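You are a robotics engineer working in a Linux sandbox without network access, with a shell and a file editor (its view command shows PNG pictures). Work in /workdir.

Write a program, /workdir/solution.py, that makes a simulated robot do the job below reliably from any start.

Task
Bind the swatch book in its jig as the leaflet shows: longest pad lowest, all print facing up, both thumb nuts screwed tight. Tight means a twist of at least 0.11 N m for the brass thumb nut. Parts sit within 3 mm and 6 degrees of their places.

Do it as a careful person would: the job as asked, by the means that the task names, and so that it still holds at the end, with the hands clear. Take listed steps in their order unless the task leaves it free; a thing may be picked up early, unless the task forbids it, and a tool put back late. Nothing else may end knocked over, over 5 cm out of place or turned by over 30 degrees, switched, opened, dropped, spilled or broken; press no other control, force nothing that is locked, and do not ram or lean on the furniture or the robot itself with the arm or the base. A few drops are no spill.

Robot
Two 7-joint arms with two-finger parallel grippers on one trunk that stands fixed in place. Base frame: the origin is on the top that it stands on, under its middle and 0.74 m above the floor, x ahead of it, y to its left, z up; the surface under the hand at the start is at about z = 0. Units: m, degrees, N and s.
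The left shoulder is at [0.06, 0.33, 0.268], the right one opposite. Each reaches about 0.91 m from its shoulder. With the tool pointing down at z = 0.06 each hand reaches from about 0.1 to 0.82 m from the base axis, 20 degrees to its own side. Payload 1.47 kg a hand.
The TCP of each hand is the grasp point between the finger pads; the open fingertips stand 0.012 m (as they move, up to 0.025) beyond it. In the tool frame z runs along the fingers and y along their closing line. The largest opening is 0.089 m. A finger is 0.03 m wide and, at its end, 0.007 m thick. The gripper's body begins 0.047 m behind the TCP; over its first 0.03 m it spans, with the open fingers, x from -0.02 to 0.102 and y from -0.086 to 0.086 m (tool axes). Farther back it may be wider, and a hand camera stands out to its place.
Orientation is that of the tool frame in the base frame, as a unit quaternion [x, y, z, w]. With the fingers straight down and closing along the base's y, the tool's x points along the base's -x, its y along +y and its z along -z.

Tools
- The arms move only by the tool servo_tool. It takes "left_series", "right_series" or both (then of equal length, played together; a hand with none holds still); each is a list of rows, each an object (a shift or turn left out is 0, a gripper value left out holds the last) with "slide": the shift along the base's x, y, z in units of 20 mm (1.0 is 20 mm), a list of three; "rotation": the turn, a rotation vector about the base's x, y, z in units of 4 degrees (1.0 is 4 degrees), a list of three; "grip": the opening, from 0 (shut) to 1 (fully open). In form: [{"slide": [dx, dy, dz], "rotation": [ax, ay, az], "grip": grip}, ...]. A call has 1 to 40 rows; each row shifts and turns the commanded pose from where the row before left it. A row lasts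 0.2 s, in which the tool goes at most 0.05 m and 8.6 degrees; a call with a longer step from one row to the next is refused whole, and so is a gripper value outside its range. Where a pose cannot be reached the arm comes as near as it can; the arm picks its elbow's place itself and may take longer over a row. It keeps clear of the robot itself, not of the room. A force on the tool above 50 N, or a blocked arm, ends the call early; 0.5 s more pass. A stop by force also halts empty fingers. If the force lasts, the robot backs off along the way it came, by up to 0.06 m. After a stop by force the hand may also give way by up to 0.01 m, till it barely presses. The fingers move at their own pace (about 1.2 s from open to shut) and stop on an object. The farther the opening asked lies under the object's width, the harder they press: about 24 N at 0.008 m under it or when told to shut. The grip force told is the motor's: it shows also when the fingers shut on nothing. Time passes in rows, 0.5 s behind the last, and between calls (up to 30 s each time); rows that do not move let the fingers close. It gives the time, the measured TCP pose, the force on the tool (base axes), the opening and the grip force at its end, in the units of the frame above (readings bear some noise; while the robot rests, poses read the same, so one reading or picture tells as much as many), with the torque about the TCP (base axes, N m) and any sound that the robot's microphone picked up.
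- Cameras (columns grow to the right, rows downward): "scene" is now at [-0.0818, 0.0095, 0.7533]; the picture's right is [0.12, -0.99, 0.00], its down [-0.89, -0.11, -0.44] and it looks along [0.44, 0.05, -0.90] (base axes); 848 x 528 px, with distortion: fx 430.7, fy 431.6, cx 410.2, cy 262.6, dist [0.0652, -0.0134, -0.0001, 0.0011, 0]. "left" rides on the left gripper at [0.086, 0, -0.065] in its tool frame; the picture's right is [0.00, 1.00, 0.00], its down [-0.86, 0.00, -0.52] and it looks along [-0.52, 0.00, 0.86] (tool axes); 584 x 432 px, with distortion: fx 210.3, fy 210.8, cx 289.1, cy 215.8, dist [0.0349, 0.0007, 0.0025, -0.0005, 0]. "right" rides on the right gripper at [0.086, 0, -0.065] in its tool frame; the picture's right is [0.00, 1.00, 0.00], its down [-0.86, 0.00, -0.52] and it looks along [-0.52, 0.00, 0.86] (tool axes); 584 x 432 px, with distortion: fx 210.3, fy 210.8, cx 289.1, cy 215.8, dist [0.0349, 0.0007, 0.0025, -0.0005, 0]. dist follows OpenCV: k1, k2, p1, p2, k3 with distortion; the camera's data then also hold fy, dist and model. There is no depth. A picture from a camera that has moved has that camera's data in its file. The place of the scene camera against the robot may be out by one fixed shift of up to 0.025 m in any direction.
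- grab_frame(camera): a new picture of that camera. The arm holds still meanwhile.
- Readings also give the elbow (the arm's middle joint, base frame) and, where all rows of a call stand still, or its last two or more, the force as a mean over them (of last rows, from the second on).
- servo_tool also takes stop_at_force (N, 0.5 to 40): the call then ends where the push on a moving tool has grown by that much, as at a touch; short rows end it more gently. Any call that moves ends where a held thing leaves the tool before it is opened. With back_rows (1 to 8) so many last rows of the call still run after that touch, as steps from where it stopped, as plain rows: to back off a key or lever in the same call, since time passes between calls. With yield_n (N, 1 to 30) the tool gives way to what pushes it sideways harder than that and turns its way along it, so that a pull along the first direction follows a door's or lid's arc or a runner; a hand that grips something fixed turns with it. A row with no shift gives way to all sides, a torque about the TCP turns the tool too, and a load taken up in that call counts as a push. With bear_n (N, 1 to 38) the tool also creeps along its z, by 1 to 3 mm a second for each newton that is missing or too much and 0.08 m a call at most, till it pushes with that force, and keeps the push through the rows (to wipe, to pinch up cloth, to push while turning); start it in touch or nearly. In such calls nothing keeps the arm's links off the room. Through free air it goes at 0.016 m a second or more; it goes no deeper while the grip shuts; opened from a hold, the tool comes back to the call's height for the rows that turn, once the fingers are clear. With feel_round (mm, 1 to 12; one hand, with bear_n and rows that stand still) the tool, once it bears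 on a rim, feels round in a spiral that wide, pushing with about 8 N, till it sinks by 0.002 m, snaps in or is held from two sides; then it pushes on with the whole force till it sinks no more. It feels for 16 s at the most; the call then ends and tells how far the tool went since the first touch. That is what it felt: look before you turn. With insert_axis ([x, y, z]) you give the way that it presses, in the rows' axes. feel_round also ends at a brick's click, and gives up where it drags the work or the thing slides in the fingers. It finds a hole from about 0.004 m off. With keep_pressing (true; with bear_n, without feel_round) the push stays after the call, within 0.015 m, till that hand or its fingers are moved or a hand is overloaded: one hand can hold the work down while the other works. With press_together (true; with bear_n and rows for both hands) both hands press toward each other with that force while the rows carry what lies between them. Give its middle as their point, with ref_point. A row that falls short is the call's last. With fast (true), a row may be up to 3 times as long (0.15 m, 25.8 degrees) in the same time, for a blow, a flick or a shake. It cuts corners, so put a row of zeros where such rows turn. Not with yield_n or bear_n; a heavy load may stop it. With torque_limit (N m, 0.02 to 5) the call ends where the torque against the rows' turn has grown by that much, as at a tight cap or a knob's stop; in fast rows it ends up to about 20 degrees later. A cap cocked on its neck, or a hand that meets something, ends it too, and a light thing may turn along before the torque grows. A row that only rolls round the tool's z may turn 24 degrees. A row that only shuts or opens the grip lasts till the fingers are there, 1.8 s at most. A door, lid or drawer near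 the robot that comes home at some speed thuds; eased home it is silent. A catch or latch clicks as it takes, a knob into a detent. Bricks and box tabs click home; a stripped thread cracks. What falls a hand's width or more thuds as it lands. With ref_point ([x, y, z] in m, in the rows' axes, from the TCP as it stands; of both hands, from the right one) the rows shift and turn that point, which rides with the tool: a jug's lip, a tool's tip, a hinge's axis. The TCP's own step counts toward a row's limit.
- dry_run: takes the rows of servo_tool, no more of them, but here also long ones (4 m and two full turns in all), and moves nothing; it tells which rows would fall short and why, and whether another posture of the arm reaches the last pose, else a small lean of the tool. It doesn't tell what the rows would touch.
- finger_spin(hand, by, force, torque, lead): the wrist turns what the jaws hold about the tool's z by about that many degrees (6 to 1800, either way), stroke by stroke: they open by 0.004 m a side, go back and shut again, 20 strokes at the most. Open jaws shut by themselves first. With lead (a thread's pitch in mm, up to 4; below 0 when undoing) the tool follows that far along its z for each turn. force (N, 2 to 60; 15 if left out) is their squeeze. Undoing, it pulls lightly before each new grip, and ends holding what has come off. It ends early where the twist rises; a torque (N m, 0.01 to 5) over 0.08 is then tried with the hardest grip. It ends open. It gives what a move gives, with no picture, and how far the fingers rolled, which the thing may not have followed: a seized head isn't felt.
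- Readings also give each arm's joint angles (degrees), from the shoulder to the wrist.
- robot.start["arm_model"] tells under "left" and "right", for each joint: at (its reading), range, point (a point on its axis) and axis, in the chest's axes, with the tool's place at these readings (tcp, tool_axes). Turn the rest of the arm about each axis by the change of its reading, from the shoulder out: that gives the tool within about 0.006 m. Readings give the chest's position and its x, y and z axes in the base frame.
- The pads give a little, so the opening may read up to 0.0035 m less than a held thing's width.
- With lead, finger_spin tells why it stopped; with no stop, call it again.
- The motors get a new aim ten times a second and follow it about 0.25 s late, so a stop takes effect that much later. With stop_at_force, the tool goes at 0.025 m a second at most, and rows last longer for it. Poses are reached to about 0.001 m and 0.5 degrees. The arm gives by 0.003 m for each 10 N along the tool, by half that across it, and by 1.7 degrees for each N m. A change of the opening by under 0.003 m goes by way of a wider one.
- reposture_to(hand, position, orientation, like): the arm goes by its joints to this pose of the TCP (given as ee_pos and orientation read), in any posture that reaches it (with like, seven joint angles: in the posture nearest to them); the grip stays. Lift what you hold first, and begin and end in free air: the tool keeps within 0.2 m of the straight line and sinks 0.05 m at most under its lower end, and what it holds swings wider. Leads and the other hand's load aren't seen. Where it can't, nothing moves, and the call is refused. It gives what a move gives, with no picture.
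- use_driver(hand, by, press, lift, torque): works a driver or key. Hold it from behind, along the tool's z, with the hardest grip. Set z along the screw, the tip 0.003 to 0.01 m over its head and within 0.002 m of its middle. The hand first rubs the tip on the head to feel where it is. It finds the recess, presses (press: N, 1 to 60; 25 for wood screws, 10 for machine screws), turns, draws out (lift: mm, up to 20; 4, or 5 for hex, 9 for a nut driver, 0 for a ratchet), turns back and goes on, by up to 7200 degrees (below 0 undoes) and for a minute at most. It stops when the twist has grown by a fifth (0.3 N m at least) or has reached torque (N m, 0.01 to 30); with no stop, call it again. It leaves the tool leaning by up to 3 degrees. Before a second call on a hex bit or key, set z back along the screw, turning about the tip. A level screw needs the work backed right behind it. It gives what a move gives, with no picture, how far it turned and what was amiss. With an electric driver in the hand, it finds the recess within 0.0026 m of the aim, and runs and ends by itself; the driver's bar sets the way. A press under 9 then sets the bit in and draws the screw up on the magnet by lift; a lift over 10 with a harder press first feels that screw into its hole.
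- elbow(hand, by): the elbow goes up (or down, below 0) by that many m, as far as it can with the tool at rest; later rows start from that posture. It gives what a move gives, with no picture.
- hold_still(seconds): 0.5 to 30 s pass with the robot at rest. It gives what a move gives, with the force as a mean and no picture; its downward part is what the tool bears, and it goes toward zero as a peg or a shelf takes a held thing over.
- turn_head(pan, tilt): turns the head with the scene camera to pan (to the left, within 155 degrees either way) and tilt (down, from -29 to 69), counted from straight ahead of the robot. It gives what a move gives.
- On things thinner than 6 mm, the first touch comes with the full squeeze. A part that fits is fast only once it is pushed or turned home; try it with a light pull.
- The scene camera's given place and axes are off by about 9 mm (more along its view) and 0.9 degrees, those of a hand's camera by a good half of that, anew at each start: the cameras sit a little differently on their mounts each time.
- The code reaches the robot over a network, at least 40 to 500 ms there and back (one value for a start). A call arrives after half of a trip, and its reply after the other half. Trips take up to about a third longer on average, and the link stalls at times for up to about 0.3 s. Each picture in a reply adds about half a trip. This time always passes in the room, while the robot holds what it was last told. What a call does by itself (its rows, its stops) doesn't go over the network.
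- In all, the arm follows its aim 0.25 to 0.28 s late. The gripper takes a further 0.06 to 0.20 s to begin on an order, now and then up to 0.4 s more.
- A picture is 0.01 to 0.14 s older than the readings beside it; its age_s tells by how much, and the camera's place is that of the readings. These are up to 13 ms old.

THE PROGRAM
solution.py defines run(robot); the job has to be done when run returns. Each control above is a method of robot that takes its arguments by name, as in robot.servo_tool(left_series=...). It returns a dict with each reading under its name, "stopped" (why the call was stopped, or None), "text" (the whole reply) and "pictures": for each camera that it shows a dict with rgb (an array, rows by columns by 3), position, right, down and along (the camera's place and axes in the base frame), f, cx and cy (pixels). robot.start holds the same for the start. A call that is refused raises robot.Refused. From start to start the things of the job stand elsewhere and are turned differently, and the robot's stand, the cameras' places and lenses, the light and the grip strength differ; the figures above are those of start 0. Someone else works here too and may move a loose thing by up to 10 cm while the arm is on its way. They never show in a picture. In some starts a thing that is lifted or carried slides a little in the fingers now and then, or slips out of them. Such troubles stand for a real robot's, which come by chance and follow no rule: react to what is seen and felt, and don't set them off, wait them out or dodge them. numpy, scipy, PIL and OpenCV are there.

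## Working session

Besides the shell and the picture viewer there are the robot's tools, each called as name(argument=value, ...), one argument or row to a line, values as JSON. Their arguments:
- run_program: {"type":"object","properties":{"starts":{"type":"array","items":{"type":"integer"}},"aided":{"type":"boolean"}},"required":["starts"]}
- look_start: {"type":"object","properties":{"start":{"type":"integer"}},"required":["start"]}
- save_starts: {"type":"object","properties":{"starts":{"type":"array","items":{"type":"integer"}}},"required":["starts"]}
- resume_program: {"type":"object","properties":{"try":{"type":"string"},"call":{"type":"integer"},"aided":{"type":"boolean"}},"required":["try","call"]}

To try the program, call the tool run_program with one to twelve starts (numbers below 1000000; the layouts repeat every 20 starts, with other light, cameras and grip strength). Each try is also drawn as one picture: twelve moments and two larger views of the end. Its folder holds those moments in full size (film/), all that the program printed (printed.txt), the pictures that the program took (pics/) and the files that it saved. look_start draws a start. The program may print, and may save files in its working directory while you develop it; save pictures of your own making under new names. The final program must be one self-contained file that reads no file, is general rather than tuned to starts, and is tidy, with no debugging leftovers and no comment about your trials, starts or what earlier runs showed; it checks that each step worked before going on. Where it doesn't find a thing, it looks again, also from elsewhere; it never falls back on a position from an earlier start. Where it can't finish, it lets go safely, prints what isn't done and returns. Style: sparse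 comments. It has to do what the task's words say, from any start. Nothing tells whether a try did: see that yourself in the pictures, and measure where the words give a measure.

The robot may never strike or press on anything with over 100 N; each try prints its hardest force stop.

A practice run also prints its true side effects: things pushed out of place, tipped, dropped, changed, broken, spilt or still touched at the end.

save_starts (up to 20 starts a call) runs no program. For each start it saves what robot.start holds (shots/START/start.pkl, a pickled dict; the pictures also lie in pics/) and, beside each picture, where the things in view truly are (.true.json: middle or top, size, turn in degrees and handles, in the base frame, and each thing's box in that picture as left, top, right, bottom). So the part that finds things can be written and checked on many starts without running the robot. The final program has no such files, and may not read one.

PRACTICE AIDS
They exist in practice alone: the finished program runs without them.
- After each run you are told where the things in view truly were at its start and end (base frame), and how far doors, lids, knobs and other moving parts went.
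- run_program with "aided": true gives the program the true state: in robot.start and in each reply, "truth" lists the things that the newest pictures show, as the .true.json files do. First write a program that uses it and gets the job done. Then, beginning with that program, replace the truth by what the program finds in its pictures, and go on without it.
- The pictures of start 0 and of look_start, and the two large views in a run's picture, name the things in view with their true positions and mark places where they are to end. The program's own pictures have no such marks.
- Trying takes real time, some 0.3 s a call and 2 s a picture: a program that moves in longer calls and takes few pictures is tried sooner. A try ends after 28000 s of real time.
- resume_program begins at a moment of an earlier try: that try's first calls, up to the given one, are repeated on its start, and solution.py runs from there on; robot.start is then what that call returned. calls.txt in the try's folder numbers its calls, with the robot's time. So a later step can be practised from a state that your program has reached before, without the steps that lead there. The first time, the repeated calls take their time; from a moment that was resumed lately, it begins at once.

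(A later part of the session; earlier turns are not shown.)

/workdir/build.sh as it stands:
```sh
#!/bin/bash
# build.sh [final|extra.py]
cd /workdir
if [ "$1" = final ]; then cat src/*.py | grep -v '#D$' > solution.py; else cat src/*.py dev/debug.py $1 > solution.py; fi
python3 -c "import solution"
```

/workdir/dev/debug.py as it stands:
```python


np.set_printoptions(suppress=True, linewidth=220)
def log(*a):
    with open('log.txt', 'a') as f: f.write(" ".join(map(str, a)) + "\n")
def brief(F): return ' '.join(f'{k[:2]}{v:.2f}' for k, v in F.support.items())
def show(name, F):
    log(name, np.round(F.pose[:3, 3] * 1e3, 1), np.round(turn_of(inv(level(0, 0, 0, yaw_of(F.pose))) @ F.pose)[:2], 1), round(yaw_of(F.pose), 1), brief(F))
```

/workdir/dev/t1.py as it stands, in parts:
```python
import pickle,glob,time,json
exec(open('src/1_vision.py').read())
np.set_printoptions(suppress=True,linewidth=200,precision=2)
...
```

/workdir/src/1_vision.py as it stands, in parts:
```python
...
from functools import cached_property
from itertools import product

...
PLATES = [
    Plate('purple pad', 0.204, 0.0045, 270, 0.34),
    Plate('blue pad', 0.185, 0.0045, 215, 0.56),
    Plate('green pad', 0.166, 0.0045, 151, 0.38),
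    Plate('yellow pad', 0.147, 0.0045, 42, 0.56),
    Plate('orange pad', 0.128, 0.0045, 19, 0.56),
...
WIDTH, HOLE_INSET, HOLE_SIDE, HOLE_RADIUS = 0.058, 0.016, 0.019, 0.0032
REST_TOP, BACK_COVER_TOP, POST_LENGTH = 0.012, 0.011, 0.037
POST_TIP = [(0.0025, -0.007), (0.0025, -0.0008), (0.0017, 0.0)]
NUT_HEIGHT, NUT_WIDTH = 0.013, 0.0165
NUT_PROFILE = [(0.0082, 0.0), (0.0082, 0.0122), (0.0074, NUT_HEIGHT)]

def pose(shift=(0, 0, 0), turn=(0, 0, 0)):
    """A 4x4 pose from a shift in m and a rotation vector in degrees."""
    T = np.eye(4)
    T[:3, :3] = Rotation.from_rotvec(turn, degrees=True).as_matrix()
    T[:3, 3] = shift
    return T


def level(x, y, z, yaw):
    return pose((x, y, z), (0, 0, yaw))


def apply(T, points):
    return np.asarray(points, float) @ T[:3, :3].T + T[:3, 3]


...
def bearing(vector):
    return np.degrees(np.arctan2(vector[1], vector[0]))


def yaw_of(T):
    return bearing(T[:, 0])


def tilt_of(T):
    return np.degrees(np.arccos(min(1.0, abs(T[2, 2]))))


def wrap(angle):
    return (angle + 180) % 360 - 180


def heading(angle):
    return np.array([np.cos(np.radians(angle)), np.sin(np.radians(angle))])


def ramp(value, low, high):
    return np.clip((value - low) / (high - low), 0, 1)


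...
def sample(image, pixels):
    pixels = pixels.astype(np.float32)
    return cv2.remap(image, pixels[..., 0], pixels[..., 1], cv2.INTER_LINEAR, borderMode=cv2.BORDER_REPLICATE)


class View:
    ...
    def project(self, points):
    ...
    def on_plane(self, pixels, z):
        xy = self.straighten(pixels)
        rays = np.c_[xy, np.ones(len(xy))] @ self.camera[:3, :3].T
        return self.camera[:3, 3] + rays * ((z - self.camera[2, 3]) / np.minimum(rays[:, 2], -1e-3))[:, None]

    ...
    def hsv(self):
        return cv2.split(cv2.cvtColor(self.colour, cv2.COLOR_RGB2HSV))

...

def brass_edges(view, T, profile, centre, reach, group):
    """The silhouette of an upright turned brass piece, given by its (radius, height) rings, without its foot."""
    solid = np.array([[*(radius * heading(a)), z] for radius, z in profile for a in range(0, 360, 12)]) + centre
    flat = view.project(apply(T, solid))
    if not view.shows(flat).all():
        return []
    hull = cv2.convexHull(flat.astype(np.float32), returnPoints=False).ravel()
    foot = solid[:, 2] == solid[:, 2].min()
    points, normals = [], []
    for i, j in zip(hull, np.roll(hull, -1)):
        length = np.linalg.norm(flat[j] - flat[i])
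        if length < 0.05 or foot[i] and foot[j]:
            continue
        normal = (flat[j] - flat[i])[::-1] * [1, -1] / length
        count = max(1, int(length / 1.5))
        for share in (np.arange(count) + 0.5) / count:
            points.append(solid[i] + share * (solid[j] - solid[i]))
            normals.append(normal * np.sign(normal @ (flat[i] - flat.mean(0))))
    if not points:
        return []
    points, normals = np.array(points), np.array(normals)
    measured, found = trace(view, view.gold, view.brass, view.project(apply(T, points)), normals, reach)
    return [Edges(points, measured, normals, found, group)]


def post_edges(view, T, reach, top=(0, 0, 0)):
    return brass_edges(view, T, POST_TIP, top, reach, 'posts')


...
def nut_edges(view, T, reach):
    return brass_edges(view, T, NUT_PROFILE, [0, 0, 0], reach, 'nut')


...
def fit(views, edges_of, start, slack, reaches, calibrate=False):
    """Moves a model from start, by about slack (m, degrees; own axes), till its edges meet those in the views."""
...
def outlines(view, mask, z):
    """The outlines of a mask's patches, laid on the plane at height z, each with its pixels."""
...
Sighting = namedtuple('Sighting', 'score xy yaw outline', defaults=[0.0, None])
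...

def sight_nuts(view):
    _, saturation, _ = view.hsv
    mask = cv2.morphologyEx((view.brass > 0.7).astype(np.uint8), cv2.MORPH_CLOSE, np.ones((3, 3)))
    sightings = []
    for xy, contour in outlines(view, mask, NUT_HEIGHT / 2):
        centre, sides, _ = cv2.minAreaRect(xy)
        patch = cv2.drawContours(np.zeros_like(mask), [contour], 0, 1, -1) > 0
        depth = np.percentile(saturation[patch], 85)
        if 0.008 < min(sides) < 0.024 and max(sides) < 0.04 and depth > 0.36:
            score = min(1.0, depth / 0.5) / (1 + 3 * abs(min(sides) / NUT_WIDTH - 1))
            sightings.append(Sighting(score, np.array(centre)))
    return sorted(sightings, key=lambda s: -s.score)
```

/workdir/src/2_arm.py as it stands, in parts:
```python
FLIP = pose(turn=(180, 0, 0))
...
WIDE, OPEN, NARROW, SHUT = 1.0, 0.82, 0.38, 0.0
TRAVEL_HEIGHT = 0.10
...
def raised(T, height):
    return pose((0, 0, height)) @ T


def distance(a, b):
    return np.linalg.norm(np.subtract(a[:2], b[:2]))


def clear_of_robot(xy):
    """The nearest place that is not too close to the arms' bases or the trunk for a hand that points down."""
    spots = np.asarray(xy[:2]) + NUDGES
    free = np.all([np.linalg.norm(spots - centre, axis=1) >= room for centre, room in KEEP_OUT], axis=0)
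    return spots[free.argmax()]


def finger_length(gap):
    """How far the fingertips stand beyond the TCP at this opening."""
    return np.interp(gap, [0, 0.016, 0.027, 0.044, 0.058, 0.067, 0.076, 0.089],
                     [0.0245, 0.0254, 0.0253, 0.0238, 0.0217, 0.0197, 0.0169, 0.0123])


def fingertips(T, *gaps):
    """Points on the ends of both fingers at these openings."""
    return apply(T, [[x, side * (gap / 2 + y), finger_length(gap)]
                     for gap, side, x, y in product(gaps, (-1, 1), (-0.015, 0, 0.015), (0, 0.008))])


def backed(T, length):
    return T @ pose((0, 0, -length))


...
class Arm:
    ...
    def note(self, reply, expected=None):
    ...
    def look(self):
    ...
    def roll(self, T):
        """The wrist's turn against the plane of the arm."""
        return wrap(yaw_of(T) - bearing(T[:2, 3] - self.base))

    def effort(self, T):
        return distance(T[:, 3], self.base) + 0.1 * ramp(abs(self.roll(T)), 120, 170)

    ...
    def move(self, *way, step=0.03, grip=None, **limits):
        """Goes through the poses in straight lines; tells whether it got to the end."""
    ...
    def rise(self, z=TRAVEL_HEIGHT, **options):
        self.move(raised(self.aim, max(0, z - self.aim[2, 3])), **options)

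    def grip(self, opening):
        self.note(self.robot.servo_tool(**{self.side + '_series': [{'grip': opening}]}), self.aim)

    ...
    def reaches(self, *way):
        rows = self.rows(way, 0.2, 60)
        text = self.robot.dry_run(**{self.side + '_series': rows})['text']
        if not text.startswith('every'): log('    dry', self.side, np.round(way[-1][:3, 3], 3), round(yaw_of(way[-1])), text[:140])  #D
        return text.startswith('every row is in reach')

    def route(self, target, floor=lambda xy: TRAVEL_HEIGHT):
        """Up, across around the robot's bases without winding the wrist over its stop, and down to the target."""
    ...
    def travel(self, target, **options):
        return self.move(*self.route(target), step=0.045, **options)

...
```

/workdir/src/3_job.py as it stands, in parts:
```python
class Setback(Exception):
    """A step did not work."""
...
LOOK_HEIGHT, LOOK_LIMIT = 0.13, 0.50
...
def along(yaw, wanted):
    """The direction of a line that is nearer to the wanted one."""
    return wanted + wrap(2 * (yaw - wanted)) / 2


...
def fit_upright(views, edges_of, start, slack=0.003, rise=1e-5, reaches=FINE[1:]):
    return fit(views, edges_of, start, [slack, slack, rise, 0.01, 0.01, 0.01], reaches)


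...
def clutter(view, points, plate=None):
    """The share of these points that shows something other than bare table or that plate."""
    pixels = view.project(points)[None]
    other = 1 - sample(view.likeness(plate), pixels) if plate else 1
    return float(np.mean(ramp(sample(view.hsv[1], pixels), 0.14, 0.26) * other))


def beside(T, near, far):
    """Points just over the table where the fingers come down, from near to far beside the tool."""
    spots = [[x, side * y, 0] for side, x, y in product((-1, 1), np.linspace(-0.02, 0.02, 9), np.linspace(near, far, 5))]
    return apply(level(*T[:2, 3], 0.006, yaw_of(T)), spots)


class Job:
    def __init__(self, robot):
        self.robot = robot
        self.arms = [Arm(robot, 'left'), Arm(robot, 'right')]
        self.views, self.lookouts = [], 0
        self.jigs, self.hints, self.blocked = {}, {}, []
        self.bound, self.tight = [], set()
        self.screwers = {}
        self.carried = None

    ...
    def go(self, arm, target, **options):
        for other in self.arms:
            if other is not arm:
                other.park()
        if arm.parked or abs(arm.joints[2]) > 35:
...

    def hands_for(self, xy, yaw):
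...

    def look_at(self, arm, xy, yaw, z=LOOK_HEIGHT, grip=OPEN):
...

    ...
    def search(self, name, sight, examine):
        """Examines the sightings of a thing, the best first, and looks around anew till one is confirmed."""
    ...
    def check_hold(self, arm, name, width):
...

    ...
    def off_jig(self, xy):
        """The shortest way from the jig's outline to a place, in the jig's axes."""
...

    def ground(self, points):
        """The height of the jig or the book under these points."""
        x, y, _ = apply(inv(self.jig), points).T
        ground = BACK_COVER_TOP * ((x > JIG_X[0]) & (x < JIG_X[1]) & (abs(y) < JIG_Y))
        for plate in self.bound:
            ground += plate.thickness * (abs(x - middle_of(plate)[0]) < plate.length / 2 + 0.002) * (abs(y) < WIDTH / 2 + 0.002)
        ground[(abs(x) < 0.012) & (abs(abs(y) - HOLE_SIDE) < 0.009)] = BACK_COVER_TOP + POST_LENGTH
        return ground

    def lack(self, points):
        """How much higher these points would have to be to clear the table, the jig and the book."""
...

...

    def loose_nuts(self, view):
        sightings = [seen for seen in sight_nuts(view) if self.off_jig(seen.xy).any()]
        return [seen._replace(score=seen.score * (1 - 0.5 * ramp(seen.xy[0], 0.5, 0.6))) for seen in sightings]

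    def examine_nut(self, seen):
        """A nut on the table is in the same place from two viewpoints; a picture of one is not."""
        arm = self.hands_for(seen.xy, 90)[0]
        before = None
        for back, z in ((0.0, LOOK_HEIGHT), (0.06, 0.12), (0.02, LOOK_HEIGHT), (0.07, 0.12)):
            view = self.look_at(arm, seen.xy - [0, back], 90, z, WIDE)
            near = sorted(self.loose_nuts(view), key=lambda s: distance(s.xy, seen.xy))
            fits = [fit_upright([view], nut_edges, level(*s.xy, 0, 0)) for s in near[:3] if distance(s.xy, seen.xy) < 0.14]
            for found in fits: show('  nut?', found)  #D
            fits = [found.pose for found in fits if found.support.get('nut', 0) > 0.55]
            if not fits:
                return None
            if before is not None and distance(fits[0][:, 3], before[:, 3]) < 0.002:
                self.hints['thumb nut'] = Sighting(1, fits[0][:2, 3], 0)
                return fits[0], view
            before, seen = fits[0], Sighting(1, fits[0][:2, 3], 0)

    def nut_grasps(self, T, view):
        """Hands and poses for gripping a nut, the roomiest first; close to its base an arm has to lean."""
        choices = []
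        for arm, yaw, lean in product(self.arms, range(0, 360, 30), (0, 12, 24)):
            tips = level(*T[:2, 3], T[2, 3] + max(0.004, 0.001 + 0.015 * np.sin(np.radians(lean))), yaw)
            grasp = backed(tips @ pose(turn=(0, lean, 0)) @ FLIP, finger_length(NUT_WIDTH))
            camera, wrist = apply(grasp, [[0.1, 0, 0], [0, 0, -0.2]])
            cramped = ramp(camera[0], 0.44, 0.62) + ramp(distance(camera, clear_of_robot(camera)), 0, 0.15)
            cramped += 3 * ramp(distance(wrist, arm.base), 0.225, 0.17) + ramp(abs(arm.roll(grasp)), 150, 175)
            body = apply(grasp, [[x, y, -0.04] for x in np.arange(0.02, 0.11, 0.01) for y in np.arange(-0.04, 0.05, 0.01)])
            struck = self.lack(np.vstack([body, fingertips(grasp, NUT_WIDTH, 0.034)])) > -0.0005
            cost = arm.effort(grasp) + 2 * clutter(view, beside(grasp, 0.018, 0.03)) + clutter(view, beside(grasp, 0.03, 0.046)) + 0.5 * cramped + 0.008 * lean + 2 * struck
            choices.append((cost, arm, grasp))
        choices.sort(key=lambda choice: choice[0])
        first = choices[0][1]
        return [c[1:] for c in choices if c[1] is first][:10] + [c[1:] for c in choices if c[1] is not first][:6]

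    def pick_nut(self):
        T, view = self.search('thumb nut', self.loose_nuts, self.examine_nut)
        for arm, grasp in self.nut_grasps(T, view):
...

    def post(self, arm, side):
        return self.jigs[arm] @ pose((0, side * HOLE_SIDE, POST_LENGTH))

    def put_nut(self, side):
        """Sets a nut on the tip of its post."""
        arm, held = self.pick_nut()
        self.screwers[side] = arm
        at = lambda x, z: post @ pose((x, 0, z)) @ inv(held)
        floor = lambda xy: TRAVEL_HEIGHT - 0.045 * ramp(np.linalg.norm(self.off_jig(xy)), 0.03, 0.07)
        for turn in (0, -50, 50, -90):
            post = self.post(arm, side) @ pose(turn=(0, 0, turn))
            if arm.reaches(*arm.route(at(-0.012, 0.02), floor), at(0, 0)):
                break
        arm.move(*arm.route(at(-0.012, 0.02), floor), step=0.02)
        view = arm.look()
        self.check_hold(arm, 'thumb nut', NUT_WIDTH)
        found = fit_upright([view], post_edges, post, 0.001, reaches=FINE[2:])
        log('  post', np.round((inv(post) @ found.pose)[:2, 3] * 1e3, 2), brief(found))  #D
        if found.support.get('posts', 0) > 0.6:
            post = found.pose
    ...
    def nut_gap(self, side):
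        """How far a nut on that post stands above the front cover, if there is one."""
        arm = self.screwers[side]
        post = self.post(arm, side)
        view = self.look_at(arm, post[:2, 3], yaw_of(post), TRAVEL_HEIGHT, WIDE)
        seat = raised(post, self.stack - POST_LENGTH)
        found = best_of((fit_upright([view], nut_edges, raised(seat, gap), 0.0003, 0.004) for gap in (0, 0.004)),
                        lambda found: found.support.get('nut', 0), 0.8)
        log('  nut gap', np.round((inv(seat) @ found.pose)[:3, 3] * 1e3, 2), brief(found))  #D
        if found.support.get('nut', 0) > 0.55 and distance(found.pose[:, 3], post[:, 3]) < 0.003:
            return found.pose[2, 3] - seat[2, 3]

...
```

View /workdir/v/a.png

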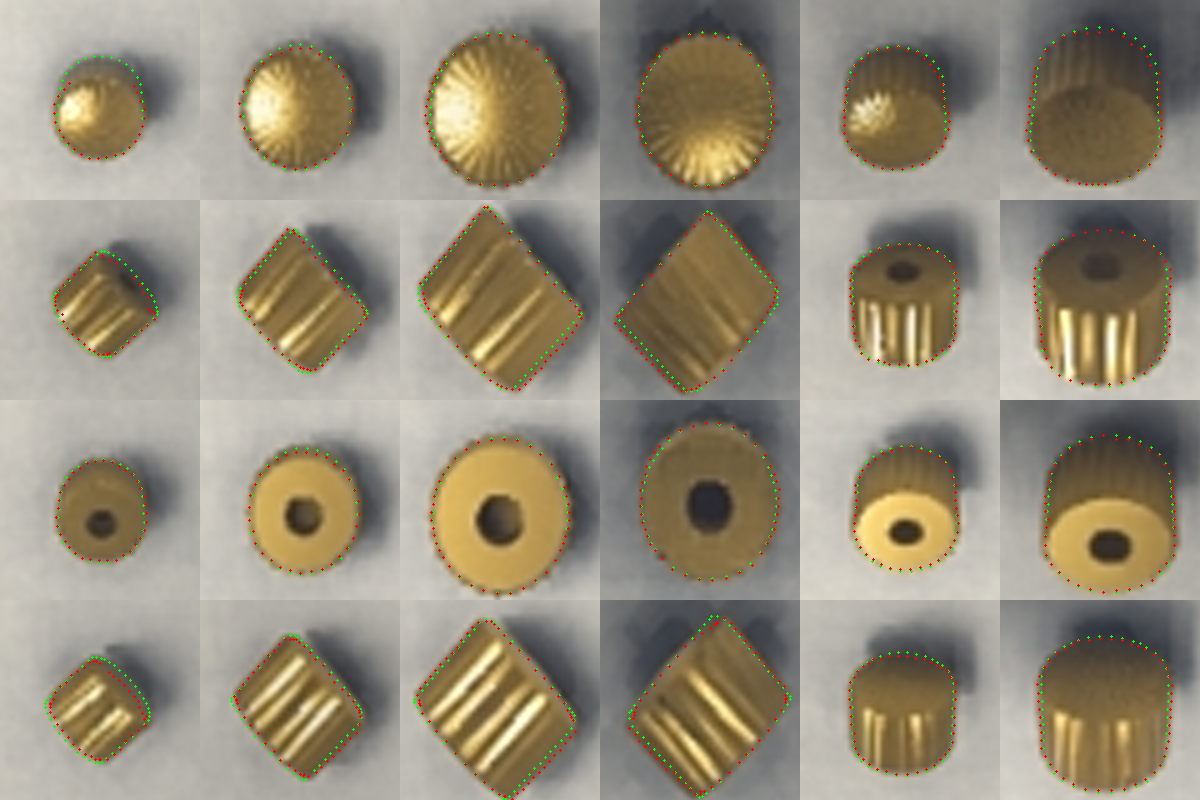

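```bash
cd /workdir; cat > dev/sub.py <<'E'
def sub(path, pairs):
    s=open(path).read()
    for a,b in pairs:
        assert s.count(a)>=1,(a)
        s=s.replace(a,b)
    open(path,'w').write(s)
def between(path, a, b, new):
    s=open(path).read()
    i=s.index(a); j=s.index(b,i) if b else len(s)
    open(path,'w').write(s[:i]+new+s[j:])
E
python3 - <<'E'
import sys; sys.path.insert(0,'dev')
from sub import *
sub('src/1_vision.py',[
("NUT_PROFILE = [(0.0082, 0.0), (0.0082, 0.0122), (0.0074, NUT_HEIGHT)]",
 "# A nut's frame lies in its middle; z points to its closed top.\nNUT_PROFILE = [(0.0082, -0.0065), (0.0082, 0.0057), (0.0074, 0.0065)]"),
('''def brass_edges(view, T, profile, centre, reach, group):
    """The silhouette of an upright turned brass piece, given by its (radius, height) rings, without its foot."""
    solid = np.array([[*(radius * heading(a)), z] for radius, z in profile for a in range(0, 360, 12)]) + centre
''','''def rings(profile):
    return np.array([[*(radius * heading(a)), z] for radius, z in profile for a in range(0, 360, 12)])


def brass_edges(view, T, solid, reach, group, whole=False):
    """The silhouette of a convex brass piece, without its foot unless the whole is asked for."""
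'''),
("    foot = solid[:, 2] == solid[:, 2].min()\n","    foot = (solid[:, 2] == solid[:, 2].min()) & (not whole)\n"),
("brass_edges(view, T, POST_TIP, top, reach, 'posts')","brass_edges(view, T, rings(POST_TIP) + top, reach, 'posts')"),
("""    return brass_edges(view, T, NUT_PROFILE, [0, 0, 0], reach, 'nut')
""","""    return brass_edges(view, T, rings(NUT_PROFILE), reach, 'nut')


def whole_nut_edges(view, T, reach):
    return brass_edges(view, T, rings(NUT_PROFILE), reach, 'nut', whole=True)
"""),
])
between('src/1_vision.py',"def sight_nuts(view):",None,'''def sight_nuts(view):
    """Brass patches of a nut's size; the higher limits of saturation part a nut from wood beside it."""
    _, saturation, _ = view.hsv
    sightings = []
    for limit in (0.0, 0.45, 0.55):
        mask = ((view.brass > 0.7) & (saturation > limit)).astype(np.uint8)
        mask = cv2.morphologyEx(mask, cv2.MORPH_CLOSE, np.ones((3, 3)))
        mask = cv2.morphologyEx(mask, cv2.MORPH_OPEN, np.ones((3, 3))) if limit else mask
        for xy, contour in outlines(view, mask, NUT_HEIGHT / 2):
            centre, sides, _ = cv2.minAreaRect(xy)
            if 0.008 < min(sides) < 0.028 and max(sides) < 0.04 and all(np.hypot(*(s.xy - centre)) > 0.008 for s in sightings):
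                depth = np.percentile(saturation[cv2.drawContours(np.zeros_like(mask), [contour], 0, 1, -1) > 0], 85)
                score = min(1.0, depth / 0.5) / (1 + 3 * abs(min(sides) / NUT_WIDTH - 1))
                sightings += [Sighting(score, np.array(centre), 0.0, contour)] * bool(depth > 0.36)
    return sorted(sightings, key=lambda s: -s.score)


def ray_to(view, seen, heights):
    return view.on_plane(seen.outline.mean(0), heights)


def fit_nut(views, middle):
    """The fit of a nut that stands or lies at a place; which end is its top is left open."""
    fits = [fit(views, whole_nut_edges, level(*middle, yaw) @ pose(turn=(0, tilt, 0)),
                [0.003, 0.003, 0.003, 20 if tilt else 4, 4, 0.01], [6, 4, 2.5, 2, 1.5])
            for yaw, tilt in ((0, 0), (0, 90), (45, 90), (90, 90), (135, 90))]
    return max(fits, key=lambda found: found.support.get('nut', 0))


def top_up(view, T):
    """A nut's pose with z towards its closed top, told by whether the end in sight has the dark hole."""
    T = T if apply(inv(T), view.camera[:3, 3])[2] > 0 else T @ pose(turn=(180, 0, 0))
    near = fit([view], whole_nut_edges, T, [0.002, 0.002, 0.002, 1, 1, 0.01], [4, 2.5, 2, 1.5]).pose
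    pixels = view.project(apply(near, rings([(0.001, NUT_HEIGHT / 2), (0.0053, NUT_HEIGHT / 2)]))).reshape(2, -1, 2)
    shades = [sample(image, pixels) for image in (view.hsv[2], view.gold)]
    log('  hole', [round(float(np.median(inner) / np.percentile(outer, 25)), 2) for inner, outer in shades])  #D
    hole = all(np.median(inner) < 0.88 * np.percentile(outer, 25) for inner, outer in shades)
    return T @ pose(turn=(180 * hole, 0, 0))
''')
between('src/3_job.py',"    def loose_nuts(self, view):","    def post(self, arm, side):",'''    def loose_nuts(self, view):
        posts = apply(self.jig, [[0, side * HOLE_SIDE, POST_LENGTH] for side in (-1, 1)])
        return [seen._replace(score=seen.score * (1 - 0.5 * ramp(seen.xy[0], 0.5, 0.6)) * (1 if self.off_jig(seen.xy).any() else 0.6))
                for seen in sight_nuts(view) if all(distance(ray_to(view, seen, post[2])[0], post) > 0.007 for post in posts)]

    def nut_places(self, views):
        """Where the rays to brass patches meet at a height at which a nut can rest; a pictured nut is higher."""
        heights, places = np.arange(0, 0.065, 0.001), []
        sightings = [[ray_to(view, seen, heights) for seen in self.loose_nuts(view)] for view in views]
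        for first, second in combinations(sightings, 2):
            for a, b in product(first, second):
                gaps = np.linalg.norm(a - b, axis=1)
                place = (a + b)[gaps.argmin()] / 2
                highest = 0.012 if place[0] > 0.52 else self.ground(place[None])[0] + 0.026
                if gaps.min() < 0.004 and 0 < place[2] < highest and all(distance(place, other) > 0.008 for other in places):
                    places.append(place)
        return places

    def examine_nut(self, seen):
        """Measures where a nut is and which way up."""
        arm = self.hands_for(seen.xy, 90)[0]
        views = [self.look_at(arm, seen.xy, 90, LOOK_HEIGHT, WIDE)]
        near = [s for s in self.loose_nuts(views[0]) if distance(s.xy, seen.xy) < 0.14]
        if not near:
            return None
        xy = max(near, key=lambda s: s.score - 3 * distance(s.xy, seen.xy)).xy
        views += [self.look_at(arm, xy + [0, ahead], 90, 0.09, WIDE) for ahead in (0.02, -0.07)]
        for place in sorted(self.nut_places(views[::-1]), key=lambda place: distance(place, xy))[:4]:
            found = fit_nut(views[1:], place)
            log('  nut?', np.round(place * 1e3), np.round(found.pose[:3, 3] * 1e3, 1), round(bearing(found.pose[:, 2])), round(tilt_of(found.pose)), brief(found))  #D
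            if found.support.get('nut', 0) > 0.55:
                T, view = found.pose, views[2]
                if tilt_of(T) > 45:
                    yaw = along(bearing(T[:, 2]), bearing(T[:2, 3] - arm.base))
                    view = self.look_at(arm, T[:2, 3] + 0.02 * heading(yaw), yaw, 0.09, WIDE)
                T = top_up(view, T)
                self.hints['thumb nut'] = Sighting(1, T[:2, 3])
                return (level(*T[:2, 3], NUT_HEIGHT / 2, 0) if T[2, 2] > 0.97 and T[2, 3] < 0.011 else T), views[0]

    def nut_grasps(self, T, view):
        """Hands and poses for gripping a nut, the roomiest first; close to its base an arm has to lean."""
        yaws = range(0, 360, 30) if tilt_of(T) < 45 else bearing(T[:, 2]) + np.arange(0, 360, 90)
        stances = [(0, 0), (12, 0), (24, 0), (0, 0.007), (0, -0.007), (0, 0.011), (0, -0.011)]
        choices = []
        for arm, yaw, (lean, offset) in product(self.arms, yaws, stances):
            lift = max(-0.0025 if T[2, 2] > 0.7 else -0.004, 0.015 * np.sin(np.radians(lean)) - 0.0055)
            grasp = backed(level(*T[:3, 3], yaw) @ pose((offset, 0, lift), (0, lean, 0)) @ FLIP, finger_length(NUT_WIDTH))
            camera, wrist = apply(grasp, [[0.1, 0, 0], [0, 0, -0.2]])
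            cramped = ramp(camera[0], 0.44, 0.62) + ramp(distance(camera, clear_of_robot(camera)), 0, 0.15)
            cramped += 3 * ramp(distance(wrist, arm.base), 0.225, 0.17) + ramp(abs(arm.roll(grasp)), 150, 175)
            body = apply(grasp, [[x, y, -0.04] for x in np.arange(0.02, 0.11, 0.01) for y in np.arange(-0.04, 0.05, 0.01)])
            struck = self.lack(np.vstack([body, fingertips(grasp, NUT_WIDTH, 0.034)])) > -0.0005
            tried = sum(np.abs(grasp - other).max() < 0.003 or abs(wrap(2 * (yaw - yaw_of(other)))) < 20 for other in self.balked)
            crowding = 2 * clutter(view, beside(grasp, 0.018, 0.03)) + clutter(view, beside(grasp, 0.03, 0.046))
            useful = offset == 0 if T[2, 2] > 0.7 else can_tip(inv(grasp) @ T)
            cost = arm.effort(grasp) + crowding + 0.5 * cramped + 0.008 * lean + 10 * abs(offset) + 3 * struck + tried + 0.7 * (not useful)
            choices.append((cost, arm, grasp))
        choices.sort(key=lambda choice: choice[0])
        first = choices[0][1]
        return [c[1:] for c in choices if c[1] is first][:10] + [c[1:] for c in choices if c[1] is not first][:6]

    def pick_nut(self, T, view):
        """Grips a nut and gives the hand and the nut's pose in it."""
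        for arm, grasp in self.nut_grasps(T, view):
            if arm.parked:
                self.look_at(arm, T[:2, 3], yaw_of(grasp))
            if arm.reaches(*arm.route(backed(grasp, 0.08)), grasp):
                break
        else:
            raise Setback('the thumb nut is out of reach')
        log('  nut grasp', arm.side, round(yaw_of(grasp)), round(tilt_of(grasp)), np.round((inv(grasp) @ T)[0, 3] * 1e3), np.round((inv(grasp) @ T)[:3, 2], 1))  #D
        self.balked.append(grasp)
        arm.travel(backed(grasp, 0.08), grip=NARROW)
        for above in (0.025, 0.012, 0.0):
            if not arm.move(backed(grasp, above), step=0.005, stop_at_force=5) and arm.pose[2, 3] > grasp[2, 3] + 0.002:
                raise Setback('the hand met something at the thumb nut')
            view = arm.look()
            found = fit_upright([view], nut_edges, T) if T[2, 2] > 0.7 else fit_upright([view], whole_nut_edges, T, 0.002, 0.002)
            show('  nut', found)  #D
            if found.support.get('nut', 0) > 0.45 and distance(found.pose[:, 3], T[:, 3]) < 0.005:
                shift = pose((*(found.pose - T)[:2, 3], 0))
                grasp, T = shift @ grasp, shift @ T
            elif above > 0.02:
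                raise Setback('the thumb nut has moved')
        held = inv(arm.pose) @ (level(*T[:3, 3], yaw_of(grasp)) if T[2, 2] > 0.7 else T)
        held[1, 3] = 0
        arm.grip(SHUT)
        if not NUT_HEIGHT - 0.002 < arm.gap < NUT_WIDTH + 0.0025:
            arm.grip(NARROW)
            raise Setback('the thumb nut was not gripped')
        self.carried, self.balked = (arm, grasp, NARROW), []
        return arm, held

    def carrying_height(self, xy):
        return TRAVEL_HEIGHT - 0.045 * ramp(np.linalg.norm(self.off_jig(xy)), 0.03, 0.07)

    def set_down(self, arm, held, view):
        """Puts a nut on bare table; where the grasp allows it, the wrist tips it over by a quarter turn."""
        pitches = [pose(turn=(0, angle, 0)) for angle in np.linspace(0, 60 * can_tip(held), 3)]
        tool = arm.aim @ pitches[-1]
        lowest = min(fingertips(tool, NUT_WIDTH)[:, 2].min(), apply(tool @ held, rings(NUT_PROFILE))[:, 2].min())
        start = apply(tool @ held, [0, 0, 0])[:2]
        hand = np.array([[*(0.055 * heading(a)), z] for z in (-0.06, -0.1, -0.14, -0.18, -0.22) for a in range(0, 360, 30)])
        choices = []
        for xy in map(np.array, product(np.arange(0.21, 0.46, 0.03), start[1] + np.arange(-0.18, 0.19, 0.03))):
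            crowding = clutter(view, rings([(radius, 0.004) for radius in (0.01, 0.02, 0.03, 0.04)]) + [*xy, 0])
            cramped = ramp(np.linalg.norm(self.off_jig(xy)), 0.06, 0.03) + ramp(distance(xy, arm.base), 0.3, 0.24)
            for turn in range(0, 360, 30):
                place = level(*xy, 0.001, turn) @ pose((*-start, -lowest)) @ tool
                wrist = apply(place, [0, 0, -0.25])
                struck = ((self.ground(apply(place, hand)) > 0) & (apply(place, hand)[:, 2] < 0.07)).any()
                awkward = ramp(distance(wrist, arm.base), 0.25, 0.18) + ramp(max(wrist[0], apply(place, [0.1, 0, 0])[0]), 0.46, 0.52)
                cost = distance(xy, start) + 3 * crowding + cramped + struck + awkward + 0.002 * abs(arm.roll(place))
                choices.append((cost, place))
        for _, place in sorted(choices, key=lambda choice: choice[0])[:20]:
            above = [raised(place @ inv(pitches[-1]) @ pitch, 0.03) for pitch in pitches]
            way = arm.route(above[0], self.carrying_height) + above[1:] + [raised(place, 0.012)]
            if arm.reaches(*way, place):
                break
        else:
            raise Setback('there is no place to turn the thumb nut over')
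        log('  set down', np.round(place[:3, 3], 3), round(yaw_of(place)), round(tilt_of(place)), round(_, 2))  #D
        if arm.move(*way, step=0.02):
            arm.move(place, step=0.003, stop_at_force=4)
        self.check_hold(arm, 'thumb nut', NUT_HEIGHT)
        log('  put', np.round((arm.pose - place)[:3, 3] * 1e3, 1), arm.joints)  #D
        self.carried = None
        self.hints['thumb nut'] = Sighting(1, apply(place @ held, [0, 0, 0])[:2])
        arm.grip(NARROW)
        arm.move(*above[::-1], raised(above[0], 0.03))

    def take_nut(self):
        """Takes up a nut, top up and in the middle of the fingers; one that has fallen is first stood on the table."""
        for _ in range(7):
            T, view = self.search('thumb nut', self.loose_nuts, self.examine_nut)
            arm, held = self.pick_nut(T, view)
            if T[2, 2] > 0.97 and T[2, 3] < 0.011 and abs(held[0, 3]) < 0.004:
                return arm, held
            self.set_down(arm, held, view)
        raise Setback('the thumb nut could not be stood up')

''')
sub('src/3_job.py',[
("arm, held = self.pick_nut()\n","arm, held = self.take_nut()\n"),
("""        at = lambda x, z: post @ pose((x, 0, z)) @ inv(held)
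        floor = lambda xy: TRAVEL_HEIGHT - 0.045 * ramp(np.linalg.norm(self.off_jig(xy)), 0.03, 0.07)
""","""        held = held @ pose((0, 0, -NUT_HEIGHT / 2))
        at = lambda x, z: post @ pose((x, 0, z)) @ inv(held)
"""),
("0.02), floor)","0.02), self.carrying_height)"),
("seat = raised(post, self.stack - POST_LENGTH)","seat = raised(post, self.stack - POST_LENGTH + NUT_HEIGHT / 2)"),
("self.jigs, self.hints, self.blocked = {}, {}, []","self.jigs, self.hints, self.blocked, self.balked = {}, {}, [], []"),
("""class Job:
""",'''def can_tip(held):
    """Whether raising the camera's side of the hand brings the nut in it nearer to upright, and low enough to let go."""
    return bool(held[0, 2] + held[2, 2] > 0.7 and held[0, 3] < -0.004)


class Job:
'''),
("= BACK_COVER_TOP + POST_LENGTH\n        return ground","= BACK_COVER_TOP + POST_LENGTH + 0.006 * (len(self.bound) == len(PLATES))\n        return ground"),
])
sub('src/1_vision.py',[("from itertools import product","from itertools import combinations, product")])
E
./build.sh; grep -n "finger_spin" runs/025_start12/calls.txt | head -2; grep -n -B3 -A3 "thumb nut lap" runs/025_start12/log.txt | head -12; grep -c . runs/025_start12/calls.txt; sed -n 228,252p runs/025_start12/calls.txt | tr '\n' ';'; grep -c SETBACK runs/025_start*/log.txt
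```

```text
241:241 415.7 s finger_spin
243:243 475.9 s finger_spin
100-  pressed to -0.7 [ 0.  -0.5  1.3]
101-  posts [ 0.2 -0.3] po1.00
102-  seat [0.  0.5 0.2] [-0.7 -0.3 -0.3] he1.00 ho0.50 si0.92 ta1.00
103:thumb nut lap 0 0.46 [ 0.397 -0.037] 0
104-  nut? [392.7 -40.6  -0. ] [-0.  0.] -0.0 nu0.95
105-  nut? [392.7 -40.6   0. ] [-0. -0.] 0.0 nu1.00
106-  nut grasp right 150 0
--
114-  spin {'torque': 0.14, 'lead': 0.8} 900.0 [0.329  0.0591 0.0696] 0.0254
115-    right 513.2 [0.3283 0.0592 0.0702] [0.6 0.8 0.5] ['stopped: the twist at the wrist rose to the torque asked for']
116-  spin {'torque': 0.14, 'lead': 0.8} 343.0 [0.3283 0.0592 0.0702] 0.0254
117:thumb nut lap 0 0.46 [ 0.397 -0.037] 0
284
228 349.3 s grab_frame;229 351.0 s servo_tool;230 351.2 s grab_frame;231 352.9 s servo_tool;232 353.1 s grab_frame;233 354.8 s servo_tool;234 355.0 s dry_run;235 358.3 s servo_tool;236 358.5 s grab_frame;237 360.0 s servo_tool;238 361.2 s servo_tool;239 362.3 s servo_tool;240 364.7 s servo_tool;241 415.7 s finger_spin;242 416.9 s servo_tool;243 475.9 s finger_spin;244 477.1 s servo_tool;245 513.2 s finger_spin;246 514.9 s servo_tool;247 520.0 s servo_tool;248 520.2 s grab_frame;249 522.7 s servo_tool;250 522.9 s grab_frame;251 524.4 s servo_tool;252 524.6 s grab_frame;runs/025_start12/log.txt:0
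runs/025_start15/log.txt:2
runs/025_start17/log.txt:0
runs/025_start9/log.txt:0
```

```bash
cd /workdir; cat > dev/nutchaos.py <<'E'


def truth_of(robot, side, word):
    t = robot.grab_frame(camera=side).get('truth') or []
    t = t['things'] if isinstance(t, dict) and 'things' in t else t
    return [(x['centre'], x['yaw'], x['tilt']) for x in t if word in x['name']]


class Chaos(Job):
    DROPS = 5
    def put_nut(self, side):
        n = self.drops.get(side, 0)
        if n >= self.DROPS:
            return Job.put_nut(self, side)
        arm, held = self.take_nut()
        self.drops[side] = n + 1
        rng = self.rng
        target = self.post(arm, side) @ pose((-0.012, 0, 0.02 + NUT_HEIGHT / 2)) @ inv(held)
        way = arm.route(target, self.carrying_height)
        k = rng.integers(max(1, len(way) - 5), len(way) + 1)
        a, b = way[k - 2] if k > 1 else arm.aim, way[k - 1]
        arm.move(*way[:k - 1], pose((a - b)[:3, 3] * rng.random()) @ b, step=0.02)
        self.check_hold(arm, 'thumb nut', NUT_WIDTH)
        v = (b - a)[:2, 3] / (np.linalg.norm((b - a)[:2, 3]) + 1e-6) * rng.uniform(0, 0.8)
        arm.note(self.robot.servo_tool(**{arm.side + '_series': [{'grip': NARROW, 'slide': [*v, 0.01]}, {'slide': [*v, 0.01]}, {'slide': [*v, 0.01]}, {}]}))
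        self.carried = None
        self.hints['thumb nut'] = Sighting(1, arm.pose[:2, 3], yaw_of(arm.pose))
        arm.rise(0.14, grip=WIDE); self.robot.hold_still(seconds=1)
        t = truth_of(self.robot, arm.side, 'nut')
        log('DROP', n, [(np.round(np.array(c) * 1e3).astype(int).tolist(), np.round((inv(self.jig) @ [*c, 1])[:2] * 1e3).astype(int).tolist(), y, ti) for c, y, ti in t])
        raise Setback('')

    def attempt(self, step, *a, tries=9):
        return Job.attempt(self, step, *a, tries=tries + 6)

    def tighten(self, side):
        self.tight.add(side)


def run(robot):
    global print
    print = lambda *a: a[0] == 'Setback: ' or __import__('builtins').print(*a)
    job = Chaos(robot)
    job.drops = {}
    job.rng = np.random.default_rng(int(abs(robot.start['pictures']['scene']['position'][0]) * 1e7))
    job.run()
E
cat > dev/nuts.sh <<'E'
#!/bin/bash
sed -n '/^thumb nut lap/,$p' $1/log.txt | grep -E "DROP|SETBACK the|nut\?|nut grasp|hole|set down|^  put|dry|thumb nut lap|depth" | sed -E 's/ +/ /g; s/\[ /[/g; s/ \]/]/g; s/^ dry.*/ dry/; s/thumb nut lap ([0-9]).*/lap\1/; s/ nut\? \[[^]]*\]/ ?/; s/nut grasp/G/; s/\.([] ])/\1/g; s/^ put (\[[^]]*\]).*/ put \1/' | cut -c1-130 | awk '/DROP/{printf "\n"} {printf "%s |", $0}' | cut -c1-${2:-900}; echo
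E
chmod +x dev/nuts.sh; ./build.sh dev/nutchaos.py
```

```text
(no output)
```

run_program(
  starts=[13,16],
  aided=true,
)

```text
start 13: the program ran to its end; ended at 682 s after 478 calls; force stops 0; side effects: none; picture: runs/027_start13/film.png
truly, at the start (base frame, m): purple card pad middle [0.245, -0.466, 0.014], turned -83.0 degrees; blue card pad middle [0.414, 0.188, 0.014], turned -82.0 degrees; green card pad middle [0.236, 0.163, 0.014], turned -82.0 degrees; yellow card pad middle [0.335, -0.455, 0.014], turned -83.0 degrees; orange card pad middle [0.325, 0.176, 0.014], turned -82.0 degrees; pink card pad middle [0.156, -0.478, 0.014], turned -83.0 degrees; front cover middle [0.433, -0.161, 0.014], turned -71.0 degrees; brass thumb nut middle [0.355, -0.299, 0.007], turned -139.0 degrees; brass thumb nut middle [0.5, -0.033, 0.007], turned 61.0 degrees; card rest middle [0.325, 0.176, 0.006], turned -82.0 degrees; back cover middle [0.31, -0.13, 0.028], turned -90.0 degrees; cover rest middle [0.433, -0.161, 0.006], turned -71.0 degrees; leaflet middle [0.664, -0.048, 0.133], turned -92.0 degrees; card rest middle [0.245, -0.466, 0.006], turned -83.0 degrees
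truly, at the end (base frame, m): purple card pad middle [0.31, -0.127, 0.013], turned -90.0 degrees; blue card pad middle [0.31, -0.117, 0.018], turned -90.0 degrees; green card pad middle [0.31, -0.108, 0.022], turned -90.0 degrees; yellow card pad middle [0.31, -0.098, 0.027], turned -90.0 degrees; orange card pad middle [0.31, -0.089, 0.031], turned -90.0 degrees; pink card pad middle [0.31, -0.079, 0.036], turned -90.0 degrees; front cover middle [0.311, -0.069, 0.039], turned -90.0 degrees; brass thumb nut middle [0.414, -0.173, 0.008], turned -91.0 degrees; brass thumb nut middle [0.5, -0.033, 0.007], turned 61.0 degrees; card rest middle [0.245, -0.466, 0.006], turned -83.0 degrees
Setback: the hand met something at the thumb nut
Setback: the hand met something at the thumb nut
Setback: the hand met something at the thumb nut
Setback: the hand met something at the thumb nut
Setback: the hand met something at the thumb nut
Setback: the hand met something at the thumb nut
Setback: the hand met something at the thumb nut
Setback: the hand met something at the thumb nut
Setback: the hand met something at the thumb nut
Setback: the hand met something at the thumb nut
Setback: the hand met something at the thumb nut
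Setback: the hand met something at the thumb nut
Setback: the hand met something at the thumb nut
Setback: the hand met something at the thumb nut
Stopped: the hand met something at the thumb nut. Not done: tightening 2 of the 2 thumb nuts.

start 16: the program ran to its end; ended at 1526 s after 905 calls; force stops 0; side effects: none; picture: runs/027_start16/film.png
truly, at the start (base frame, m): purple card pad middle [0.361, -0.387, 0.014], turned -86.0 degrees; blue card pad middle [0.396, 0.219, 0.014], turned -78.0 degrees; green card pad middle [0.22, 0.181, 0.014], turned -78.0 degrees; yellow card pad middle [0.451, -0.381, 0.014], turned -86.0 degrees; orange card pad middle [0.308, 0.2, 0.014], turned -78.0 degrees; pink card pad middle [0.272, -0.394, 0.014], turned -86.0 degrees; front cover middle [0.442, -0.075, 0.014], turned -118.0 degrees; brass thumb nut middle [0.124, -0.008, 0.007], turned -81.0 degrees; brass thumb nut middle [0.409, -0.2, 0.007], turned 115.0 degrees; cover rest middle [0.442, -0.075, 0.006], turned -118.0 degrees; card rest middle [0.308, 0.2, 0.006], turned -78.0 degrees; leaflet middle [0.63, -0.209, 0.133], turned -85.0 degrees; back cover middle [0.31, -0.08, 0.028], turned -90.0 degrees; card rest middle [0.361, -0.387, 0.006], turned -86.0 degrees; cover board carton middle [0.7, 0.36, 0.045], turned -88.0 degrees
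truly, at the end (base frame, m): purple card pad middle [0.312, -0.076, 0.015], turned -91.0 degrees; blue card pad middle [0.312, -0.067, 0.019], turned -91.0 degrees; green card pad middle [0.312, -0.058, 0.024], turned -91.0 degrees; yellow card pad middle [0.312, -0.048, 0.028], turned -91.0 degrees; orange card pad middle [0.312, -0.039, 0.033], turned -91.0 degrees; pink card pad middle [0.312, -0.029, 0.037], turned -91.0 degrees; front cover middle [0.312, -0.02, 0.041], turned -91.0 degrees; brass thumb nut middle [0.304, 0.008, 0.048], turned -128.0 degrees; brass thumb nut middle [0.331, 0.009, 0.05], turned 102.0 degrees; card rest middle [0.361, -0.387, 0.006], turned -86.0 degrees
Setback: the purple pad slipped out of the fingers
Setback: the hand met something at the thumb nut
Setback: the thumb nut slipped out of the fingers
Setback: the thumb nut has moved
Setback: the thumb nut has moved
Setback: the thumb nut was not gripped
Setback: the thumb nut has moved
Setback: the thumb nut has moved
Setback: the thumb nut was not gripped
Setback: the thumb nut has moved
Setback: the thumb nut has moved
Setback: the thumb nut has moved
Setback: the hand met something at the thumb nut
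Setback: the thumb nut was not gripped
Stopped: the thumb nut was not gripped. Not done: tightening 2 of the 2 thumb nuts.
```

```bash
cd /workdir; dev/nuts.sh runs/027_start13 1300; dev/nuts.sh runs/027_start16 1100
```

```text
lap0 | ? [355.2 -299.9 8.3] 128 1 nu0.83 | hole [1.29, 1.49] | G right 60 0 0.0 [0 0 -1] |
DROP 0 [([414, -173, 8], [-133, -103], -91.0, 90), ([500, -33, 7], [7, -190], 61.0, 0)] |lap0 | ? [414.1 -173.1 8.3] 0 88 nu0.84 | hole [1.13, -0.89] | G right 90 0 11.0 [0 1 0] |SETBACK the hand met something at the thumb nut |lap0 | ? [414.1 -173 8.8] -2 89 nu0.92 | hole [1.17, -3.08] | G right -2 0 -11.0 [1 0 0] |SETBACK the hand met something at the thumb nut |lap0 | ? [414.1 -172.9 8.8] -1 88 nu0.85 | hole [1.19, -3.43] | G right 89 0 11.0 [-0 1 0] |SETBACK the hand met something at the thumb nut |lap0 | ? [414.1 -173.1 8.6] -2 89 nu0.90 | hole [1.16, -2.75] | G right -2 0 -11.0 [1 -0 0] |SETBACK the hand met something at the thumb nut |lap0 | ? [413.9 -173.2 8.8] -2 90 nu0.91 | hole [1.15, -1.87] | G right -92 0 -11.0 [-0 -1 0] |SETBACK the hand met something at the thumb nut |lap0 | ? [413.7 -173.1 8.5] -1 89 nu0.86 | hole [1.13, -1.85] | G right -1 0 -7.0 [1 -0 0] |SETBACK the hand met something at the thumb nut |lap0 | ? [414.1 -173.5 8.2] -1 89 nu0.88 | hole [1.11, -2.04] | G right 89 0 11.0 [-0 1 0] |SETBACK the hand met something at the thumb nut |lap0 | ? [414 -173.2 8.5] -2 90 nu0.87 | hole [1.14, -2.65] | G right -2 0 -7.0 [1 0 0] |SETBACK the hand met something at the thumb nut |lap0 | ? [414.2 -173.2 8.6] -2 90 nu0.93 | hole [1.13, -2.27] | G right -92 0 -11.0 [-

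lap0 |lap0 | ? [123.7 -7.7 7.6] 64 3 nu0.78 | hole [1.69, 1.99] | G right 0 0 0.0 [0 0 -1] |
DROP 0 [([193, -5, 7], [-15, 116], -44.0, 0), ([409, -200, 7], [-210, -100], 115.0, 0)] |lap0 | ? [192.1 -4.3 7.4] 58 2 nu0.86 | hole [1.61, 1.97] | G right 0 0 0.0 [0 0 -1] |
DROP 1 [([251, -42, 8], [-52, 58], -3.0, 90), ([409, -200, 7], [-210, -100], 115.0, 0)] |lap0 | ? [250.7 -41.4 8.9] 88 90 nu0.92 | hole [1.15, 2.1] | G right -2 0 11.0 [0 -1 0] | set down [0.264 0.1 0.03] 58 0 0.16 | put [-1.6 0 -0.6] |lap0 | ? [269.3 110.2 9.3] -30 86 nu0.87 | hole [0.66, 0.54] | G right 150 0 -7.0 [1 0 0.1] | dry | set down [0.233 0.258 0.028] 60 60 0.18 | put [1.1 1 -0.6] |lap0 | ? [240.3 269.5 8.4] -2 3 nu0.87 | hole [1.42, 1.73] | G left -60 12 -0.0 [-0.2 0 -1] |
DROP 2 [([310, 111, 7], [101, -1], 72.0, 0), ([409, -200, 7], [-210, -100], 115.0, 0)] |lap0 | ? [309.1 112 7.3] 12 2 nu0.89 | hole [1.53, 1.85] | G left -90 0 0.0 [0 0 -1] |
DROP 3 [([331, 119, 7], [109, -22], -176.0, 180), ([409, -200, 7], [-210, -100], 115.0, 0)] |lap0 | ? [331.1 119.1 7.1] 75 3 nu1.00 | hole [0.38, 0.15] | G left -120 0 -7.0 [0 -0 1] | set down [0.413 0.083 0.028] -60 60 0.15 | put [-0.2 -1.4 0.3] |lap0 | ? [415 72.8 8.5] 124 88 nu0.85 | hole [1.16, 1.98] | G left -56 0 -7.0 [1 -0 -0] | set down [0.411 0.037 0.028] -56 60 0.09 | put [0.3 0.5 -0.1] |lap0 | ? [421.2 26.7 6.7] 58 1 nu0.90 | hole [1.44, 1.72] | G left -150 0 0.0 [0 0 -1] |
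DROP 4 [([465, -30, 8], [-40, -156], -74.0, 90), ([409, -200, 7], [-210, -100], 115.0, 0)] |lap0 |lap0 |lap0 |lap0 | ? [408.3 -199.3 7.9] 17 0 nu0.78 | hole [1.35, 1.58] | G right 90 0 0.0 [0 0 -1] | nut depth [0.02 0.25 -2.49] [-1.2 -1.2 1.7] | nut depth [0.02 0.25 -2.49] [-1.2 -1.2 1.7] |lap0 |lap0 |lap0 |lap0 |lap1 | ? [463.6 -29.1 8.7] 16 85 nu0.82 | hole [1.2, 2.6] | G right 16 0 -11.0 [1 -0 0.1] |SETBACK the hand met something at the thumb nut |lap0 | ? [463.5 -29.3 8.4] 14 85 nu0.87 | hole [1.2, 2.57] | G right 104 0 -11.0 [-0 1 0.1] | set down [0.423 0.04 0.031] 74 0 0.13 | put [0.2 0.4 0.4] |lap0 | ? [420.6 32 9.1] 166 87 nu0.87 | hole [1.24, 2.55] | G left -14 0 -7.0 [1 0 -0.1] | set down [0.416 0.101 0.028] -74 60 0.15 | put [0.2 -1 -0] |lap0 | ? [419.7 88 7] 38 1 nu0.89 | hole [1.5, 1.79] | G left -150 0 0.0 [0 0 -1] |
DROP 0 [([302, 7, 47], [-3, 7], 75.0, 0), ([329, 9, 47], [-1, -20], 103.0, 0)] |lap0 | ? [301.7 7.6 48.2] -56 3 nu0.78 | hole [1.39, 1.72] | G left 0 24 0.0 [-0.4 0 -0.9] | set down [0.34 0.123 0.032] -30 24 0.14 |SETBACK the thumb nut slipped out of the fingers |lap0 | ? [303.3 9.5 49.1] -98 3 nu0.76 | hole [1.47, 1.98] | G left 0 24 0.0 [-0.4 0 -0.9] | set down [0.338 0.125 0.031] -30 24 0.13 | put [0.7 -1.4 0.4] |lap0 | ? [324.5 130.9 7] 72 1 nu0.89 | hole [1.52, 1.87] | G left -90 0 0.0 [0 0 -1] |
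DROP 1 [([297, 19, 51], [9, 12], -139.0, 29), ([331, 9, 50], [-1, -22], 102.0, 3)] |lap0 | ? [297 20.6 52.3] -53 1 nu0.57 | hole [0.96, 0.92] | G right 120 24 0.0 [-0.4 0 -0.9] |SETBACK the thumb nut has moved |lap0 | ? [297.1 22.5 54.2] 86 1 nu0.61 | hole [1.27, 1.6] | G right 150 24 0.0 [-0.4 0 -0.9] |SETBACK the thumb nut has moved |lap0 | ? [297.1 22.5 54.8] 140 1 nu0.61 | hole [1.31, 1.67] | G left 90 12 -0.0 [-0.2 -0 -1] |SETBACK the thumb nut was not gripped |lap0 | ? [299.5 18.9 55.1] 145 88 nu0.45 |lap0 |lap0 |lap0 | ? [299.5 17.6 51.5] 135 3 nu0.40 |lap1 | ? [299.8 19.6 53.7] 59 1 nu0.57 | hole [1.07, 1.16] | G left 0 24 0.0 [-0.4 -0 -0.9] |SETBACK the thumb nut has moved |lap0 | ? [299.8 20.3 54.7] 96 1 nu0.59 | hole [1.41, 2.26] | G right 120 24 0.0 [-0.4 0 -0.9] |SETBACK the thumb nut has moved |lap0 | ? [299.8 19.9 54.2] 105 1 nu0.64 | hole [1.31, 1.6] | G left 90 24 0.0 [-0.4 -0 -0.9] |SETBACK the thumb nut was not gripped |lap0 | ? [300.8 19.3 55.6] 143 88 nu0.55 |lap0 | ? [301.9 18.1 52.6] 153 1 nu0.59 | hole [0.95, 0.95] | G left 0 24 0.0 [-0.4 -0 -0.9] |SETBACK the
```

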